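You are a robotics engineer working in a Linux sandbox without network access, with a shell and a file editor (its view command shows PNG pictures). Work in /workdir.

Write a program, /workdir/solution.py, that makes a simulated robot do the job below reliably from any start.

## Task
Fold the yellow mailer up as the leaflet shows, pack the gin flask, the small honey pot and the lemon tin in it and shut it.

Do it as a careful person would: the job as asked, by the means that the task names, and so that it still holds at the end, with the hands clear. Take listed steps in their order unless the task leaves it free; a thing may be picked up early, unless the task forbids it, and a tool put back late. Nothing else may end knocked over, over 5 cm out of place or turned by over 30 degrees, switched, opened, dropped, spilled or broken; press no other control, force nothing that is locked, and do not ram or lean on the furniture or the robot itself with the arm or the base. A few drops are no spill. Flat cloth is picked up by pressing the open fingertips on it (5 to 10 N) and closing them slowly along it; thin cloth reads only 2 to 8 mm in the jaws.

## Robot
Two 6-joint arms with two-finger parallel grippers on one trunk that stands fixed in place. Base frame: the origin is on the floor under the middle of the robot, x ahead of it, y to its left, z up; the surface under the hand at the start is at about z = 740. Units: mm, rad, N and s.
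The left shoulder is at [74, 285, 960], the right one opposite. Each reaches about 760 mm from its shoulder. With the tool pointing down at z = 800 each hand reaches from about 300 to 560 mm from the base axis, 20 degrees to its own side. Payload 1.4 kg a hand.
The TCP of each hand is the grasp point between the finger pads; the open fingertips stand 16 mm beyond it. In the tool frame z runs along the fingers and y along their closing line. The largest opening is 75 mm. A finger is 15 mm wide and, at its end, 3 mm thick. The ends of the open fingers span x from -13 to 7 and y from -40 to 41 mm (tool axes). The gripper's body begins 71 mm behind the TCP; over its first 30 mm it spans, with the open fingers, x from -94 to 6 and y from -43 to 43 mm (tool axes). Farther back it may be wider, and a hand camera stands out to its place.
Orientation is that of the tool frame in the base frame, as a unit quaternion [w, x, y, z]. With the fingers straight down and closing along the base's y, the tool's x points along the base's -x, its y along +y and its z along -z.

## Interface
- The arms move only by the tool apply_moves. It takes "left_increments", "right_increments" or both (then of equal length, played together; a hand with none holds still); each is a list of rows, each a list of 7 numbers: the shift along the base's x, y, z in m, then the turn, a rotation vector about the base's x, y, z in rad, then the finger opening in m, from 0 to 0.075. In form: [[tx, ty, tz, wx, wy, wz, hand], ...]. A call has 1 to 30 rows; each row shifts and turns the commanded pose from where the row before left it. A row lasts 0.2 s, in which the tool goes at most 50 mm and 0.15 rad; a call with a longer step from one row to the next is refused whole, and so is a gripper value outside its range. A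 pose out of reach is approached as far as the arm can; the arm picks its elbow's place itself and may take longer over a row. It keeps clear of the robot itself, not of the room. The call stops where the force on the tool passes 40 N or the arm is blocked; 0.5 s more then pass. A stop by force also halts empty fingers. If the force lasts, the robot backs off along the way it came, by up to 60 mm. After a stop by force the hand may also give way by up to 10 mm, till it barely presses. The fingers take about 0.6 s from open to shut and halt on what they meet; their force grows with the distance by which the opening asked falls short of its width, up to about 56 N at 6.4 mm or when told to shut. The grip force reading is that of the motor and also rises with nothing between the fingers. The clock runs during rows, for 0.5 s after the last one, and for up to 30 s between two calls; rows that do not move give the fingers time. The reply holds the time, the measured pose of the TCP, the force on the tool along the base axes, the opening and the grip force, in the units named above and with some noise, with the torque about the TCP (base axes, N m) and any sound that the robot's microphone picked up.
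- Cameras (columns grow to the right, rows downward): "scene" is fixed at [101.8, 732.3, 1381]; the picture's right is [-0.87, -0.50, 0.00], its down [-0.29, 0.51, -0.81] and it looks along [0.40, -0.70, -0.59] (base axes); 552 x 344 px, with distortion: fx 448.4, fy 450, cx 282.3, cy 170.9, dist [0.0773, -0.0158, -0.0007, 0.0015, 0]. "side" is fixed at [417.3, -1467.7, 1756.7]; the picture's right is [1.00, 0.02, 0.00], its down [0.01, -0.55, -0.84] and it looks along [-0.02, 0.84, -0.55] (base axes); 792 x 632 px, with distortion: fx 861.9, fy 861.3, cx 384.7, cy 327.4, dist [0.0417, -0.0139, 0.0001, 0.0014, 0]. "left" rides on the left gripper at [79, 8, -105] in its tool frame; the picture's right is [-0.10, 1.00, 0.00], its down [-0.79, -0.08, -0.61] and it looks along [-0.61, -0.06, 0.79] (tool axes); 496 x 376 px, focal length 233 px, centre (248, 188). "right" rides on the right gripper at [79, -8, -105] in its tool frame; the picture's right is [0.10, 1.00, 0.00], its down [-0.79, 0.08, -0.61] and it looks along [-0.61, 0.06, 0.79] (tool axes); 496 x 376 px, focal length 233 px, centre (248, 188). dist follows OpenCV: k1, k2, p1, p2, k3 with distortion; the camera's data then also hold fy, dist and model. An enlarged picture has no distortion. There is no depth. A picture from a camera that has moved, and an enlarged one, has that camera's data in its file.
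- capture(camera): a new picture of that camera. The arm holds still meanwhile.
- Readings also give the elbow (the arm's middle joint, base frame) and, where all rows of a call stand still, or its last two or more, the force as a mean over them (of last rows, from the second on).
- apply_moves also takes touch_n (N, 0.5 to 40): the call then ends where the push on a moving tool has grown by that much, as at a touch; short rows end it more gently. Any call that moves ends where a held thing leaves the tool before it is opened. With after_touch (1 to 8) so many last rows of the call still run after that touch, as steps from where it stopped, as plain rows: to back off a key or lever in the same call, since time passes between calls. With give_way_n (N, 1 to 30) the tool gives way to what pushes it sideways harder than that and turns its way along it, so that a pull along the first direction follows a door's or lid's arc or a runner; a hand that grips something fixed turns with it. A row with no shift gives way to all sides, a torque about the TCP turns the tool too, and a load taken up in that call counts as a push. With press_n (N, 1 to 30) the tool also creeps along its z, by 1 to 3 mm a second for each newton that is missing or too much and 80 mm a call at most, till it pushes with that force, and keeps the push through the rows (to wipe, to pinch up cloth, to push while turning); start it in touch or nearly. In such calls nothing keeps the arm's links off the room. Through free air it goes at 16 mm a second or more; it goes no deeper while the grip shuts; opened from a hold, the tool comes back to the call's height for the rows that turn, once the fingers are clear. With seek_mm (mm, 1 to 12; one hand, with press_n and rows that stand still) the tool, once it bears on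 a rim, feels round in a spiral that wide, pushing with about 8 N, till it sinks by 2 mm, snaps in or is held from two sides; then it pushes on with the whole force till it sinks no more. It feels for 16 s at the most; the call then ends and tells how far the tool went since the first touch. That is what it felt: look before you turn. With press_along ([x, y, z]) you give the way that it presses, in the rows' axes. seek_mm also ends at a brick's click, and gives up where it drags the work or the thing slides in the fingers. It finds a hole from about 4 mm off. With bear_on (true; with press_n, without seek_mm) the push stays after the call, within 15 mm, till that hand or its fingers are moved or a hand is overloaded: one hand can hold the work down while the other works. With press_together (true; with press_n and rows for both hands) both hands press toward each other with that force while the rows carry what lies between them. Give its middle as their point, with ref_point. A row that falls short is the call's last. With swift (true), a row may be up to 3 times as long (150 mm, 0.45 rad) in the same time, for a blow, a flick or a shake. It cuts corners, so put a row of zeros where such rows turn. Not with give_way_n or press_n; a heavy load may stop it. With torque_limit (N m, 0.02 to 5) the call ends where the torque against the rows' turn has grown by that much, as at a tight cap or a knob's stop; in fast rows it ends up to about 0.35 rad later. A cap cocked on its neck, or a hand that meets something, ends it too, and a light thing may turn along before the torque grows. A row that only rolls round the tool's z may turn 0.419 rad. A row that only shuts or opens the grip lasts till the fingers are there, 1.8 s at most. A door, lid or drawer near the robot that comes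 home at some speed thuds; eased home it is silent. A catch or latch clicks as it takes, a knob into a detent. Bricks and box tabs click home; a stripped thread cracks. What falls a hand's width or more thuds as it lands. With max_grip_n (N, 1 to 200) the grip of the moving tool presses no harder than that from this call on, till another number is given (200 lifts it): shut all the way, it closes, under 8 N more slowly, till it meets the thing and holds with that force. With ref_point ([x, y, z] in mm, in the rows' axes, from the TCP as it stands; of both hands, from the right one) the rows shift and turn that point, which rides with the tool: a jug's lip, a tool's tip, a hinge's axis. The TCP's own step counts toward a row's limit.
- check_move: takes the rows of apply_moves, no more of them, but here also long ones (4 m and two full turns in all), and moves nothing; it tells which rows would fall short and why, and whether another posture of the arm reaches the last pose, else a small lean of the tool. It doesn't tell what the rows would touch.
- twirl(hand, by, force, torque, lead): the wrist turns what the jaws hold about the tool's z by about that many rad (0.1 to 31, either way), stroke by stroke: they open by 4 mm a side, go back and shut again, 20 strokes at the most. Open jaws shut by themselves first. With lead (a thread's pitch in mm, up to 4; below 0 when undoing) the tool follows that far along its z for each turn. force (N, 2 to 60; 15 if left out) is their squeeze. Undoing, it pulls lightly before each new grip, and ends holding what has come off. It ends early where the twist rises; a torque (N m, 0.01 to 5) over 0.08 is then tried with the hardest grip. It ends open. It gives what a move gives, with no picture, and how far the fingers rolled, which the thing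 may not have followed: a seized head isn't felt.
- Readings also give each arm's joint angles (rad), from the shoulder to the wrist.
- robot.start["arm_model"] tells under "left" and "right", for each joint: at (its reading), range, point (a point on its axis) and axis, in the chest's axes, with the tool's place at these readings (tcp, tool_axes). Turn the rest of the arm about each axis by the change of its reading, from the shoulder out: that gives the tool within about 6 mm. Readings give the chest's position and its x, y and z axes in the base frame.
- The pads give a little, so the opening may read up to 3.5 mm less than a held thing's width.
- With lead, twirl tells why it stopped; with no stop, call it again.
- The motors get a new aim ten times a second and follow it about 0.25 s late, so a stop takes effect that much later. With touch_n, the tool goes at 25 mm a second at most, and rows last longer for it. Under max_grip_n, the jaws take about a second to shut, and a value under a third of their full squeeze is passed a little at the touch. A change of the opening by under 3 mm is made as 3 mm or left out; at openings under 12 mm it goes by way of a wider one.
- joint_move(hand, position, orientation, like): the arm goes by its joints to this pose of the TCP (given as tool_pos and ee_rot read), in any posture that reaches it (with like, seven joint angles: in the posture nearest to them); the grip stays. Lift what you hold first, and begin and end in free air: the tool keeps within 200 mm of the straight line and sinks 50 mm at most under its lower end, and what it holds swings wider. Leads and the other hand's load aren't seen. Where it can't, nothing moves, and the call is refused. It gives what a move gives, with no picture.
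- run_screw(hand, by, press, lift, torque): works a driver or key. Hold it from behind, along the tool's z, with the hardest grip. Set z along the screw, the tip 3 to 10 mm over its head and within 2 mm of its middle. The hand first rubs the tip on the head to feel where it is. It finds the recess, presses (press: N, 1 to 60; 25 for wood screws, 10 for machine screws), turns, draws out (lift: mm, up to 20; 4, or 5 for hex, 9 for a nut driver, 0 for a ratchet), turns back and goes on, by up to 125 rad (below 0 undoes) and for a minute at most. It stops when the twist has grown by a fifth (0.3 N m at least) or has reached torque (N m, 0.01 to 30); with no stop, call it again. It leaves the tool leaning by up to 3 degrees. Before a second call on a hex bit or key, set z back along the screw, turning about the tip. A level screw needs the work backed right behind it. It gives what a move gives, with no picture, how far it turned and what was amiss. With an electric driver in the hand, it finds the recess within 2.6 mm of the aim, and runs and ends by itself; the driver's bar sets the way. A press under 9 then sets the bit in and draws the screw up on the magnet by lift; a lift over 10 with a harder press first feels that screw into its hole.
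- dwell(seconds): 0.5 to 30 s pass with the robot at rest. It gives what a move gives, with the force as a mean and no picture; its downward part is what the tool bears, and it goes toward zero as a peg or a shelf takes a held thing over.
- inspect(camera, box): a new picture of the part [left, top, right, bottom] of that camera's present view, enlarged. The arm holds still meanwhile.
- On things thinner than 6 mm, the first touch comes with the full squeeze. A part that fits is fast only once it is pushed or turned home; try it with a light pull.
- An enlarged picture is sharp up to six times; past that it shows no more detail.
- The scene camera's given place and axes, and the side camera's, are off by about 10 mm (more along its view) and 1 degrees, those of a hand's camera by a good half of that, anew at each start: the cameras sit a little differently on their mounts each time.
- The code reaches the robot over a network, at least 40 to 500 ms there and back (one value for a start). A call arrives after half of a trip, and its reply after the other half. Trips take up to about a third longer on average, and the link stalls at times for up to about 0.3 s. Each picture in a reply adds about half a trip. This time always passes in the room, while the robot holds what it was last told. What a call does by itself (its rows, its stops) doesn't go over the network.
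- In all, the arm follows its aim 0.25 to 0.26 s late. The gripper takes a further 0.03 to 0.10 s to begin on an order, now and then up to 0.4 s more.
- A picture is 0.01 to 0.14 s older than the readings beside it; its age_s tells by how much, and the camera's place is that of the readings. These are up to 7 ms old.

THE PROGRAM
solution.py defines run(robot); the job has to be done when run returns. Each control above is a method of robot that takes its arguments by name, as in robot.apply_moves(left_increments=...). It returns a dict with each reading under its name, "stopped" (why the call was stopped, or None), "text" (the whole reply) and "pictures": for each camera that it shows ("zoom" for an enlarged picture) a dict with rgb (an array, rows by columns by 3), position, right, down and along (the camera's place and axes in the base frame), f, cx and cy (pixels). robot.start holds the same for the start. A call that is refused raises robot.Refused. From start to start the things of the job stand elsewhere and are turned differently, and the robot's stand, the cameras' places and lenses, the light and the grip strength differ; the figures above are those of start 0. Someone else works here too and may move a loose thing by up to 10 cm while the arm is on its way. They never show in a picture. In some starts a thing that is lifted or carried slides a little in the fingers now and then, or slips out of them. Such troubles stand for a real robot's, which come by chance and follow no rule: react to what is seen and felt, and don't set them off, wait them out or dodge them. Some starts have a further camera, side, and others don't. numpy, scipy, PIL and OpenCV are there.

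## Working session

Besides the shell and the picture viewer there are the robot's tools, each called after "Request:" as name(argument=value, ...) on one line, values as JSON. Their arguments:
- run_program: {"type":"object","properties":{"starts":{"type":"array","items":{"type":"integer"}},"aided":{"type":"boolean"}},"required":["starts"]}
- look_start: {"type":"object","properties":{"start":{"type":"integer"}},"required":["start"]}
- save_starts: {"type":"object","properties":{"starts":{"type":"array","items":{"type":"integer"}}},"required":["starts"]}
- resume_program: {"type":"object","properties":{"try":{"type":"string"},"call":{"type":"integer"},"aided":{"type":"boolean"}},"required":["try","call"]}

Start 0 reads:
clock: 0.0
left_tool_pos: [272.5, 27.5, 953.7]
left_ee_rot: [0.005, 0.003, 1.0, 0.0]
left_contact_force: [-0.3, 1.1, 0.8]
left_wrist_torque: [0.01, 0.0, -0.01]
left_width: 75.0
left_gripper_force: 0.1
left_joint angles: [0.82, 0.393, 0.0, 1.457, 1.286, 1.578, 0.815]
left_elbow: [142.1, 212.0, 1204.0]
right_tool_pos: [303.9, -250.6, 1005.5]
right_ee_rot: [0.001, -0.001, 1.0, 0.003]
right_contact_force: [-0.5, 0.2, 0.3]
right_wrist_torque: [-0.02, 0.05, 0.04]
right_width: 75.0
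right_gripper_force: 0.1
right_joint angles: [0.168, 0.077, 0.0, 1.646, 1.417, 1.566, 0.166]
right_elbow: [100.0, -292.9, 1222.9]
chest position: [0.1, 0.1, 959.9]
chest axes: [[1.0, 0.0, 0.0], [0.0, 1.0, 0.0], [0.0, 0.0, 1.0]]
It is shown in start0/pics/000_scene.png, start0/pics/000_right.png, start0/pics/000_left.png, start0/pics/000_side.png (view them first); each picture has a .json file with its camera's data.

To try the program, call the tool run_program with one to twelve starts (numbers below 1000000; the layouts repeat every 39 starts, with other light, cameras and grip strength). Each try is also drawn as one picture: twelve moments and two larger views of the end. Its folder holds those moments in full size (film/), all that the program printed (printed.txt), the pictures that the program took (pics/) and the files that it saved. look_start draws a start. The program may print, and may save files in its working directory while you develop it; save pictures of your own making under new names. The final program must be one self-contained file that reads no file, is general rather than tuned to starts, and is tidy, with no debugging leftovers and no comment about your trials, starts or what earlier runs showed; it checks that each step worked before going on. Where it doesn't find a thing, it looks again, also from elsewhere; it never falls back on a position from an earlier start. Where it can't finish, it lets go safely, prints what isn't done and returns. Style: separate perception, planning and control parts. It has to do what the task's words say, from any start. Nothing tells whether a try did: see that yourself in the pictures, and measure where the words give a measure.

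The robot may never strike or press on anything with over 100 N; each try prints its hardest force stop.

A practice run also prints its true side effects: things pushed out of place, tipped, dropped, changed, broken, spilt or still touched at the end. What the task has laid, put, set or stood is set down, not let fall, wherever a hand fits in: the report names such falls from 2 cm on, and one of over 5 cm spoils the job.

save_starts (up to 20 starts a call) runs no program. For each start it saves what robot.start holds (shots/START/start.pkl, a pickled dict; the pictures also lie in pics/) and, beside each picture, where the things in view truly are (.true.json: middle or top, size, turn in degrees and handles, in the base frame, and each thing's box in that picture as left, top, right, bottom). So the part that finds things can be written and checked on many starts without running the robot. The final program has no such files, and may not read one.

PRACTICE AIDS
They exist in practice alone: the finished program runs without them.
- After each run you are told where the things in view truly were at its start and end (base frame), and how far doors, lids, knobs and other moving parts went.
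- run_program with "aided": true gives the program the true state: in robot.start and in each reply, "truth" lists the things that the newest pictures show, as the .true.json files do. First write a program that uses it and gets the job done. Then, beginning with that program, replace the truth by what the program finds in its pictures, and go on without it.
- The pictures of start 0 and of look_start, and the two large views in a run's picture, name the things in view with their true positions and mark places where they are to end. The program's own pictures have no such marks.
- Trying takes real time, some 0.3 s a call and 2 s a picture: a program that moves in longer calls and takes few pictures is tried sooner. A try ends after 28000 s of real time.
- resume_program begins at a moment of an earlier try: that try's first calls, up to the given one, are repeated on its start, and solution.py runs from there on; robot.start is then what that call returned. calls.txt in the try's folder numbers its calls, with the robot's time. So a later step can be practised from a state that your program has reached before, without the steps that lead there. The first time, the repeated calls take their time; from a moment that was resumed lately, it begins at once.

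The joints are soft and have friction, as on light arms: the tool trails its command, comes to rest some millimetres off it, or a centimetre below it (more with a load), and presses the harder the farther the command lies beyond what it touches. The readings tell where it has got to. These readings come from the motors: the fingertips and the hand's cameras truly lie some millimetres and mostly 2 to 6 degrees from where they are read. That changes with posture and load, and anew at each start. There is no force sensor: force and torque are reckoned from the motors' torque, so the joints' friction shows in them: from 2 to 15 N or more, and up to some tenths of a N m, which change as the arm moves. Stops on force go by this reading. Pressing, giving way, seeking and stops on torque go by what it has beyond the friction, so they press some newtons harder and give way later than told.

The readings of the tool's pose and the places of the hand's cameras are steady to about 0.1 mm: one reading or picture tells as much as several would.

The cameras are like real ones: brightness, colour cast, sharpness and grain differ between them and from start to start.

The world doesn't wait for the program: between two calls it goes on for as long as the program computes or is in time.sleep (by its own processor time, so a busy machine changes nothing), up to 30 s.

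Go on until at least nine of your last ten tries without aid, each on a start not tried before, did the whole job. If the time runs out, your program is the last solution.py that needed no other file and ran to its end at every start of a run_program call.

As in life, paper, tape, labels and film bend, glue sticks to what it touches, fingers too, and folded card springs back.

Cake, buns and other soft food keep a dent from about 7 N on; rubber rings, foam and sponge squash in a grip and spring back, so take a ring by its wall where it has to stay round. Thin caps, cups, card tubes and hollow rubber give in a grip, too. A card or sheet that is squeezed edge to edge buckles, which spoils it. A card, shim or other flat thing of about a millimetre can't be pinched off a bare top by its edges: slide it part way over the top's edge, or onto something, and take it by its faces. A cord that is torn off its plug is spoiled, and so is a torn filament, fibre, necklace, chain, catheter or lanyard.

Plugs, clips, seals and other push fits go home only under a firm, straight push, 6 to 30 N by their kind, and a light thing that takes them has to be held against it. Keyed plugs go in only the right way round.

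```bash
cd /workdir; ls -laR . | head -60; nproc; free -g; python3 -V
```

```text
.:
total 16
drwxr-xr-x  4 agent agent 4096 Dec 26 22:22 .
drwxr-xr-x 22 root  root  4096 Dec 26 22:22 ..
drwxr-xr-x  2 agent agent 4096 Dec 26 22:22 pics
drwxr-xr-x  3 agent agent 4096 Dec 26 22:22 start0

./pics:
total 8
drwxr-xr-x 2 agent agent 4096 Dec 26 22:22 .
drwxr-xr-x 4 agent agent 4096 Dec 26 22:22 ..

./start0:
total 12
drwxr-xr-x 3 agent agent 4096 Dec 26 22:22 .
drwxr-xr-x 4 agent agent 4096 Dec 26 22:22 ..
drwxr-xr-x 2 agent agent 4096 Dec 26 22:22 pics

./start0/pics:
total 1528
drwxr-xr-x 2 agent agent   4096 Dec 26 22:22 .
drwxr-xr-x 3 agent agent   4096 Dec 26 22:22 ..
-rw-r--r-- 1 agent agent    195 Jan  1  1970 000_left.json
-rw-r--r-- 1 agent agent 279947 Jan  1  1970 000_left.png
-rw-r--r-- 1 agent agent    193 Jan  1  1970 000_right.json
-rw-r--r-- 1 agent agent 284903 Jan  1  1970 000_right.png
-rw-r--r-- 1 agent agent    275 Jan  1  1970 000_scene.json
-rw-r--r-- 1 agent agent 296924 Jan  1  1970 000_scene.png
-rw-r--r-- 1 agent agent    275 Jan  1  1970 000_side.json
-rw-r--r-- 1 agent agent 667695 Jan  1  1970 000_side.png
2
               total        used        free      shared  buff/cache   available
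Mem:               3           0           3           0           0           3
Swap:              0           0           0
Python 3.13.15
```

View /workdir/start0/pics/000_scene.png

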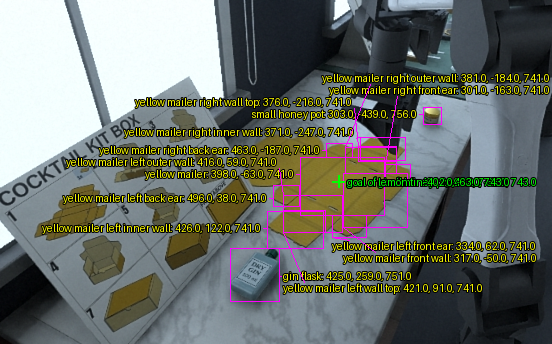

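View /workdir/start0/pics/000_right.png

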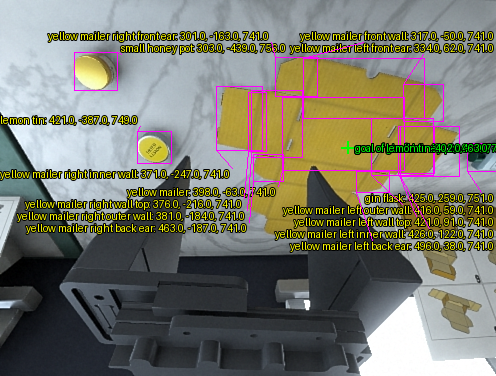

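View /workdir/start0/pics/000_left.png

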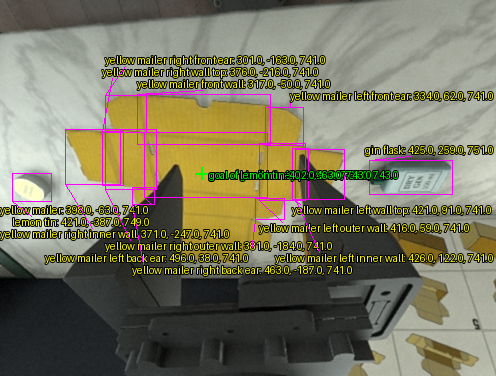

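View /workdir/start0/pics/000_side.png

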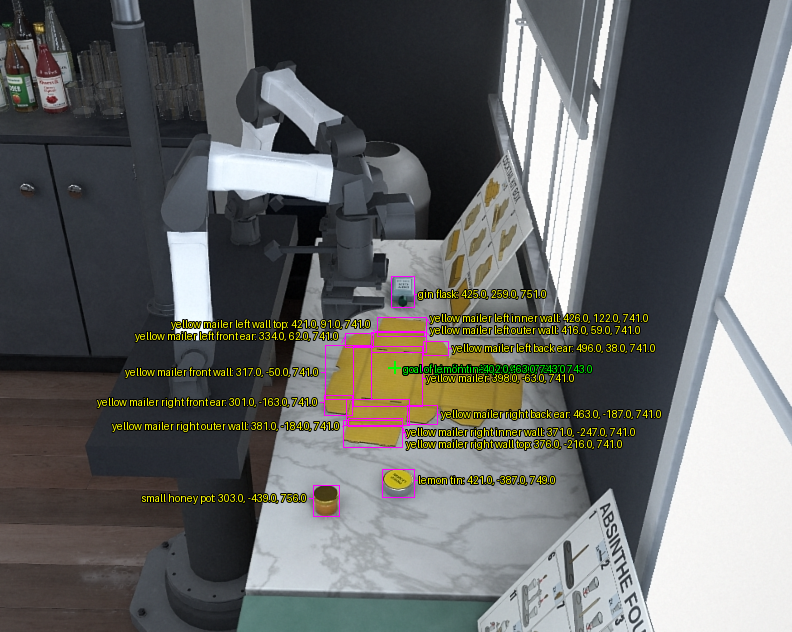

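Request:
save_starts(starts=[0,1,2,3,4,5,6,7,8,9,10,11,12,13,14,15,16,17,18,19])

```text
shots/0: start.pkl, pics/000_scene.true.json, pics/000_right.true.json, pics/000_left.true.json, pics/000_side.true.json
shots/1: start.pkl, pics/000_scene.true.json, pics/000_right.true.json, pics/000_left.true.json, pics/000_side.true.json
shots/2: start.pkl, pics/000_scene.true.json, pics/000_right.true.json, pics/000_left.true.json, pics/000_side.true.json
shots/3: start.pkl, pics/000_scene.true.json, pics/000_right.true.json, pics/000_left.true.json, pics/000_side.true.json
shots/4: start.pkl, pics/000_scene.true.json, pics/000_right.true.json, pics/000_left.true.json, pics/000_side.true.json
shots/5: start.pkl, pics/000_scene.true.json, pics/000_right.true.json, pics/000_left.true.json, pics/000_side.true.json
shots/6: start.pkl, pics/000_scene.true.json, pics/000_right.true.json, pics/000_left.true.json, pics/000_side.true.json
shots/7: start.pkl, pics/000_scene.true.json, pics/000_right.true.json, pics/000_left.true.json, pics/000_side.true.json
shots/8: start.pkl, pics/000_scene.true.json, pics/000_right.true.json, pics/000_left.true.json, pics/000_side.true.json
shots/9: start.pkl, pics/000_scene.true.json, pics/000_right.true.json, pics/000_left.true.json, pics/000_side.true.json
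shots/10: start.pkl, pics/000_scene.true.json, pics/000_right.true.json, pics/000_left.true.json, pics/000_side.true.json
shots/11: start.pkl, pics/000_scene.true.json, pics/000_right.true.json, pics/000_left.true.json, pics/000_side.true.json
shots/12: start.pkl, pics/000_scene.true.json, pics/000_right.true.json, pics/000_left.true.json, pics/000_side.true.json
shots/13: start.pkl, pics/000_scene.true.json, pics/000_right.true.json, pics/000_left.true.json, pics/000_side.true.json
shots/14: start.pkl, pics/000_scene.true.json, pics/000_right.true.json, pics/000_left.true.json, pics/000_side.true.json
shots/15: start.pkl, pics/000_scene.true.json, pics/000_right.true.json, pics/000_left.true.json, pics/000_side.true.json
shots/16: start.pkl, pics/000_scene.true.json, pics/000_right.true.json, pics/000_left.true.json, pics/000_side.true.json
shots/17: start.pkl, pics/000_scene.true.json, pics/000_right.true.json, pics/000_left.true.json, pics/000_side.true.json
shots/18: start.pkl, pics/000_scene.true.json, pics/000_right.true.json, pics/000_left.true.json, pics/000_side.true.json
shots/19: start.pkl, pics/000_scene.true.json, pics/000_right.true.json, pics/000_left.true.json, pics/000_side.true.json
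```

```bash
cd /workdir; cat start0/pics/*.json; ls -R shots | head -40
```

```text
{"position": [192.2, 34.9, 1057.0], "right": [0.1019, 0.9948, 0.0025], "down": [0.7818, -0.0815, 0.6182], "along": [0.6152, -0.061, -0.7861], "f": 233.0, "cx": 248.0, "cy": 188.0, "age_s": 0.084}{"position": [224.9, -259.1, 1109.4], "right": [-0.0992, 0.995, 0.0073], "down": [0.7862, 0.0738, 0.6136], "along": [0.61, 0.0666, -0.7896], "f": 233.0, "cx": 248.0, "cy": 188.0, "age_s": 0.08}{"position": [101.8, 732.3, 1381.0], "right": [-0.8684, -0.4959, 0.0], "down": [-0.2906, 0.5088, -0.8103], "along": [0.4018, -0.7037, -0.586], "f": 448.4, "cx": 282.3, "cy": 170.9, "fy": 450.0, "dist": [0.0773, -0.0158, -0.0007, 0.0015, 0], "model": "radial", "age_s": 0.097}{"position": [417.3, -1467.7, 1756.7], "right": [0.9997, 0.0247, 0.0], "down": [0.0135, -0.5466, -0.8373], "along": [-0.0207, 0.8371, -0.5467], "f": 861.9, "cx": 384.7, "cy": 327.4, "fy": 861.3, "dist": [0.0417, -0.0139, 0.0001, 0.0014, 0], "model": "radial", "age_s": 0.094}shots:
0
1
10
11
12
13
14
15
16
17
18
19
2
3
4
5
6
7
8
9

shots/0:
pics
start.pkl

shots/0/pics:
000_left.json
000_left.png
000_left.true.json
000_right.json
000_right.png
000_right.true.json
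000_scene.json
000_scene.png
000_scene.true.json
000_side.json
000_side.png
000_side.true.json
```

Request:
save_starts(starts=[20,21,22,23,24,25,26,27,28,29,30,31,32,33,34,35,36,37,38])

```text
shots/20: start.pkl, pics/000_scene.true.json, pics/000_right.true.json, pics/000_left.true.json, pics/000_side.true.json
shots/21: start.pkl, pics/000_scene.true.json, pics/000_right.true.json, pics/000_left.true.json, pics/000_side.true.json
shots/22: start.pkl, pics/000_scene.true.json, pics/000_right.true.json, pics/000_left.true.json, pics/000_side.true.json
shots/23: start.pkl, pics/000_scene.true.json, pics/000_right.true.json, pics/000_left.true.json, pics/000_side.true.json
shots/24: start.pkl, pics/000_scene.true.json, pics/000_right.true.json, pics/000_left.true.json, pics/000_side.true.json
shots/25: start.pkl, pics/000_scene.true.json, pics/000_right.true.json, pics/000_left.true.json, pics/000_side.true.json
shots/26: start.pkl, pics/000_scene.true.json, pics/000_right.true.json, pics/000_left.true.json, pics/000_side.true.json
shots/27: start.pkl, pics/000_scene.true.json, pics/000_right.true.json, pics/000_left.true.json, pics/000_side.true.json
shots/28: start.pkl, pics/000_scene.true.json, pics/000_right.true.json, pics/000_left.true.json, pics/000_side.true.json
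shots/29: start.pkl, pics/000_scene.true.json, pics/000_right.true.json, pics/000_left.true.json, pics/000_side.true.json
shots/30: start.pkl, pics/000_scene.true.json, pics/000_right.true.json, pics/000_left.true.json, pics/000_side.true.json
shots/31: start.pkl, pics/000_scene.true.json, pics/000_right.true.json, pics/000_left.true.json, pics/000_side.true.json
shots/32: start.pkl, pics/000_scene.true.json, pics/000_right.true.json, pics/000_left.true.json, pics/000_side.true.json
shots/33: start.pkl, pics/000_scene.true.json, pics/000_right.true.json, pics/000_left.true.json, pics/000_side.true.json
shots/34: start.pkl, pics/000_scene.true.json, pics/000_right.true.json, pics/000_left.true.json, pics/000_side.true.json
shots/35: start.pkl, pics/000_scene.true.json, pics/000_right.true.json, pics/000_left.true.json, pics/000_side.true.json
shots/36: start.pkl, pics/000_scene.true.json, pics/000_right.true.json, pics/000_left.true.json, pics/000_side.true.json
shots/37: start.pkl, pics/000_scene.true.json, pics/000_right.true.json, pics/000_left.true.json, pics/000_side.true.json
shots/38: start.pkl, pics/000_scene.true.json, pics/000_right.true.json, pics/000_left.true.json, pics/000_side.true.json
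```

```bash
cd /workdir; cat shots/0/pics/000_side.true.json; echo; python3 -c "
import pickle
s=pickle.load(open('shots/0/start.pkl','rb'))
for k,v in s.items():
    if k!='pictures': print(k,':',v)
print({k:{a:(b if a!='rgb' else b.shape) for a,b in v.items()} for k,v in s['pictures'].items()})
"; pip list 2>/dev/null
```

```text
{"time_s": 0.0, "things": [{"name": "yellow mailer", "centre": [398.0, -63.0, 741.0], "size": [186.0, 108.0, 3.0], "yaw": -98.0, "tilt": 0, "foot_top_z": [740.0, 743.0], "box": [353, 346, 422, 406]}, {"name": "gin flask", "centre": [425.0, 259.0, 751.0], "size": [54.0, 108.0, 23.0], "yaw": 180.0, "tilt": 0, "foot_top_z": [740.0, 763.0], "box": [391, 276, 414, 307]}, {"name": "yellow mailer inside", "top": [402.0, -63.0, 743.0], "size": [142.0, 81.0], "yaw": -98.0}, {"name": "small honey pot", "centre": [303.0, -439.0, 756.0], "size": [41.0, 41.0, 33.0], "yaw": 156.0, "tilt": 0, "foot_top_z": [740.0, 773.0], "box": [313, 485, 339, 516]}, {"name": "lemon tin", "centre": [421.0, -387.0, 749.0], "size": [52.0, 52.0, 19.0], "yaw": 136.0, "tilt": 0, "foot_top_z": [740.0, 759.0], "box": [382, 469, 414, 497]}, {"name": "yellow mailer left front ear", "centre": [334.0, 62.0, 741.0], "handles": [[341.0, 79.0, 741.0]], "moves": "turns", "axis": [0.99, -0.15, 0.0], "pivot": [329.0, 39.0, 741.0], "now": -0.0, "shut_open": [90.0, 0.0], "box": [345, 333, 373, 347]}, {"name": "yellow mailer front wall", "centre": [317.0, -50.0, 741.0], "moves": "turns", "axis": [0.15, 0.99, 0.0], "pivot": [345.0, -55.0, 741.0], "now": 0.0, "shut_open": [90.0, 0.0], "box": [325, 345, 371, 399]}, {"name": "yellow mailer left outer wall", "centre": [416.0, 59.0, 741.0], "moves": "turns", "axis": [0.99, -0.15, 0.0], "pivot": [412.0, 30.0, 741.0], "now": -0.0, "shut_open": [90.0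, 0.0], "box": [371, 332, 426, 352]}, {"name": "yellow mailer left wall top", "centre": [421.0, 91.0, 741.0], "moves": "turns", "axis": [0.99, -0.15, 0.0], "pivot": [420.0, 87.0, 741.0], "now": 0.0, "shut_open": [90.0, 0.0], "box": [377, 331, 424, 336]}, {"name": "yellow mailer right inner wall", "centre": [371.0, -247.0, 741.0], "handles": [[368.0, -268.0, 741.0]], "moves": "turns", "axis": [-0.99, 0.15, 0.0], "pivot": [376.0, -219.0, 741.0], "now": 0.0, "shut_open": [90.0, 0.0], "box": [343, 420, 402, 447]}, {"name": "yellow mailer right wall top", "centre": [376.0, -216.0, 741.0], "moves": "turns", "axis": [-0.99, 0.15, 0.0], "pivot": [376.0, -212.0, 741.0], "now": 0.0, "shut_open": [90.0, 0.0], "box": [348, 418, 402, 426]}, {"name": "yellow mailer right front ear", "centre": [301.0, -163.0, 741.0], "handles": [[302.0, -182.0, 741.0]], "moves": "turns", "axis": [-0.99, 0.15, 0.0], "pivot": [303.0, -139.0, 741.0], "now": -0.0, "shut_open": [90.0, 0.0], "box": [324, 395, 352, 415]}, {"name": "yellow mailer right outer wall", "centre": [381.0, -184.0, 741.0], "moves": "turns", "axis": [-0.99, 0.15, 0.0], "pivot": [385.0, -155.0, 741.0], "now": -0.0, "shut_open": [90.0, 0.0], "box": [346, 399, 409, 425]}, {"name": "yellow mailer left inner wall", "centre": [426.0, 122.0, 741.0], "handles": [[429.0, 143.0, 741.0]], "moves": "turns", "axis": [0.99, -0.15, 0.0], "pivot": [421.0, 94.0, 741.0], "now": 0.0, "shut_open": [90.0, 0.0], "box": [377, 317, 426, 336]}, {"name": "yellow mailer left back ear", "centre": [496.0, 38.0, 741.0], "handles": [[495.0, 57.0, 741.0]], "moves": "turns", "axis": [0.99, -0.15, 0.0], "pivot": [494.0, 14.0, 741.0], "now": 0.0, "shut_open": [90.0, 0.0], "box": [423, 341, 448, 355]}, {"name": "yellow mailer right back ear", "centre": [463.0, -187.0, 741.0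], "handles": [[456.0, -204.0, 741.0]], "moves": "turns", "axis": [-0.99, 0.15, 0.0], "pivot": [468.0, -164.0, 741.0], "now": 0.0, "shut_open": [90.0, 0.0], "box": [407, 405, 437, 424]}]}
stopped : None
text : clock: 0.0
left_tool_pos: [272.5, 27.5, 953.7]
left_ee_rot: [0.005, 0.003, 1.0, 0.0]
left_contact_force: [-0.3, 1.1, 0.8]
left_wrist_torque: [0.01, 0.0, -0.01]
left_width: 75.0
left_gripper_force: 0.1
left_joint angles: [0.82, 0.393, 0.0, 1.457, 1.286, 1.578, 0.815]
left_elbow: [142.1, 212.0, 1204.0]
right_tool_pos: [303.9, -250.6, 1005.5]
right_ee_rot: [0.001, -0.001, 1.0, 0.003]
right_contact_force: [-0.5, 0.2, 0.3]
right_wrist_torque: [-0.02, 0.05, 0.04]
right_width: 75.0
right_gripper_force: 0.1
right_joint angles: [0.168, 0.077, 0.0, 1.646, 1.417, 1.566, 0.166]
right_elbow: [100.0, -292.9, 1222.9]
chest position: [0.1, 0.1, 959.9]
chest axes: [[1.0, 0.0, 0.0], [0.0, 1.0, 0.0], [0.0, 0.0, 1.0]]
clock : 0.0
left_tool_pos : [272.5, 27.5, 953.7]
left_ee_rot : [0.005, 0.003, 1.0, 0.0]
left_contact_force : [-0.3, 1.1, 0.8]
left_wrist_torque : [0.01, 0.0, -0.01]
left_width : 75.0
left_gripper_force : 0.1
left_joint angles : [0.82, 0.393, 0.0, 1.457, 1.286, 1.578, 0.815]
left_elbow : [142.1, 212.0, 1204.0]
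right_tool_pos : [303.9, -250.6, 1005.5]
right_ee_rot : [0.001, -0.001, 1.0, 0.003]
right_contact_force : [-0.5, 0.2, 0.3]
right_wrist_torque : [-0.02, 0.05, 0.04]
right_width : 75.0
right_gripper_force : 0.1
right_joint angles : [0.168, 0.077, 0.0, 1.646, 1.417, 1.566, 0.166]
right_elbow : [100.0, -292.9, 1222.9]
chest position : [0.1, 0.1, 959.9]
chest axes : [[1.0, 0.0, 0.0], [0.0, 1.0, 0.0], [0.0, 0.0, 1.0]]
arm_model : {'left': {'at': [0.81978, 0.392, 0.0, 1.457, 1.28666, 1.57813, 0.81455], 'range': [[-2.58309, 3.01942], [-1.53589, 2.05949], [0.0, 0.0], [0.03491, 3.05433], [-1.53589, 1.53589], [0.03491, 3.10669], [-2.05949, 2.05949]], 'point': [[60.0, 300.0, -40.9], [73.6, 285.4, 0.0], [73.6, 285.4, 0.0], [142.5, 211.6, 244.0], [314.5, 27.4, 234.4], [341.7, -1.8, 160.6], [315.1, 27.1, 125.1]], 'axis': [[0.0, 0.0, -1.0], [0.7309, 0.6824, 0.0], [0.0, 0.0, 0.0], [0.7309, 0.6824, 0.0], [0.7309, 0.6824, 0.0], [0.6824, -0.7309, 0.0059], [-0.0094, -0.0007, 1.0]], 'slides': [False, False, False, False, False, False, False], 'tcp': [272.4, 27.4, -6.3], 'tool_axes': [[-0.9999, 0.0051, -0.0094], [0.0051, 1.0, 0.0008], [0.0094, 0.0007, -1.0]]}, 'right': {'at': [0.16685, 0.0761, 0.0, 1.6455, 1.41651, 1.56486, 0.16581], 'range': [[-2.58309, 3.01942], [-1.53589, 2.05949], [0.0, 0.0], [0.03491, 3.05433], [-1.53589, 1.53589], [0.03491, 3.10669], [-2.05949, 2.05949]], 'point': [[60.0, -300.0, -40.9], [79.7, -296.7, 0.0], [79.7, -296.7, 0.0], [99.5, -293.3, 263.2], [347.3, -251.6, 285.7], [386.5, -245.0, 211.9], [347.6, -251.3, 176.4]], 'axis': [[0.0, 0.0, 1.0], [-0.1661, 0.9861, 0.0], [0.0, 0.0, 0.0], [-0.1661, 0.9861, 0.0], [-0.1661, 0.9861, 0.0], [-0.9861, -0.1661, -0.0034], [0.0024, 0.0065, -1.0]], 'slides': [False, False, False, False, False, False, False], 'tcp': [303.9, -250.5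, 45.3], 'tool_axes': [[-1.0, -0.0011, -0.0024], [-0.0011, 1.0, 0.0065], [0.0024, 0.0065, -1.0]]}}
{'scene': {'position': array([ 101.8,  732.3, 1381. ]), 'right': array([-0.8684, -0.4959,  0.    ]), 'down': array([-0.2906,  0.5088, -0.8103]), 'along': array([ 0.4018, -0.7037, -0.586 ]), 'f': 448.4, 'cx': 282.3, 'cy': 170.9, 'fy': 450.0, 'dist': array([ 0.0773, -0.0158, -0.0007,  0.0015,  0.    ]), 'model': 'radial', 'age_s': 0.097, 'rgb': (344, 552, 3)}, 'right': {'position': array([ 224.9, -259.1, 1109.4]), 'right': array([-0.0992,  0.995 ,  0.0073]), 'down': array([0.7862, 0.0738, 0.6136]), 'along': array([ 0.61  ,  0.0666, -0.7896]), 'f': 233.0, 'cx': 248.0, 'cy': 188.0, 'age_s': 0.08, 'rgb': (376, 496, 3)}, 'left': {'position': array([ 192.2,   34.9, 1057. ]), 'right': array([0.1019, 0.9948, 0.0025]), 'down': array([ 0.7818, -0.0815,  0.6182]), 'along': array([ 0.6152, -0.061 , -0.7861]), 'f': 233.0, 'cx': 248.0, 'cy': 188.0, 'age_s': 0.084, 'rgb': (376, 496, 3)}, 'side': {'position': array([  417.3, -1467.7,  1756.7]), 'right': array([0.9997, 0.0247, 0.    ]), 'down': array([ 0.0135, -0.5466, -0.8373]), 'along': array([-0.0207,  0.8371, -0.5467]), 'f': 861.9, 'cx': 384.7, 'cy': 327.4, 'fy': 861.3, 'dist': array([ 0.0417, -0.0139,  0.0001,  0.0014,  0.    ]), 'model': 'radial', 'age_s': 0.094, 'rgb': (632, 792, 3)}}
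```

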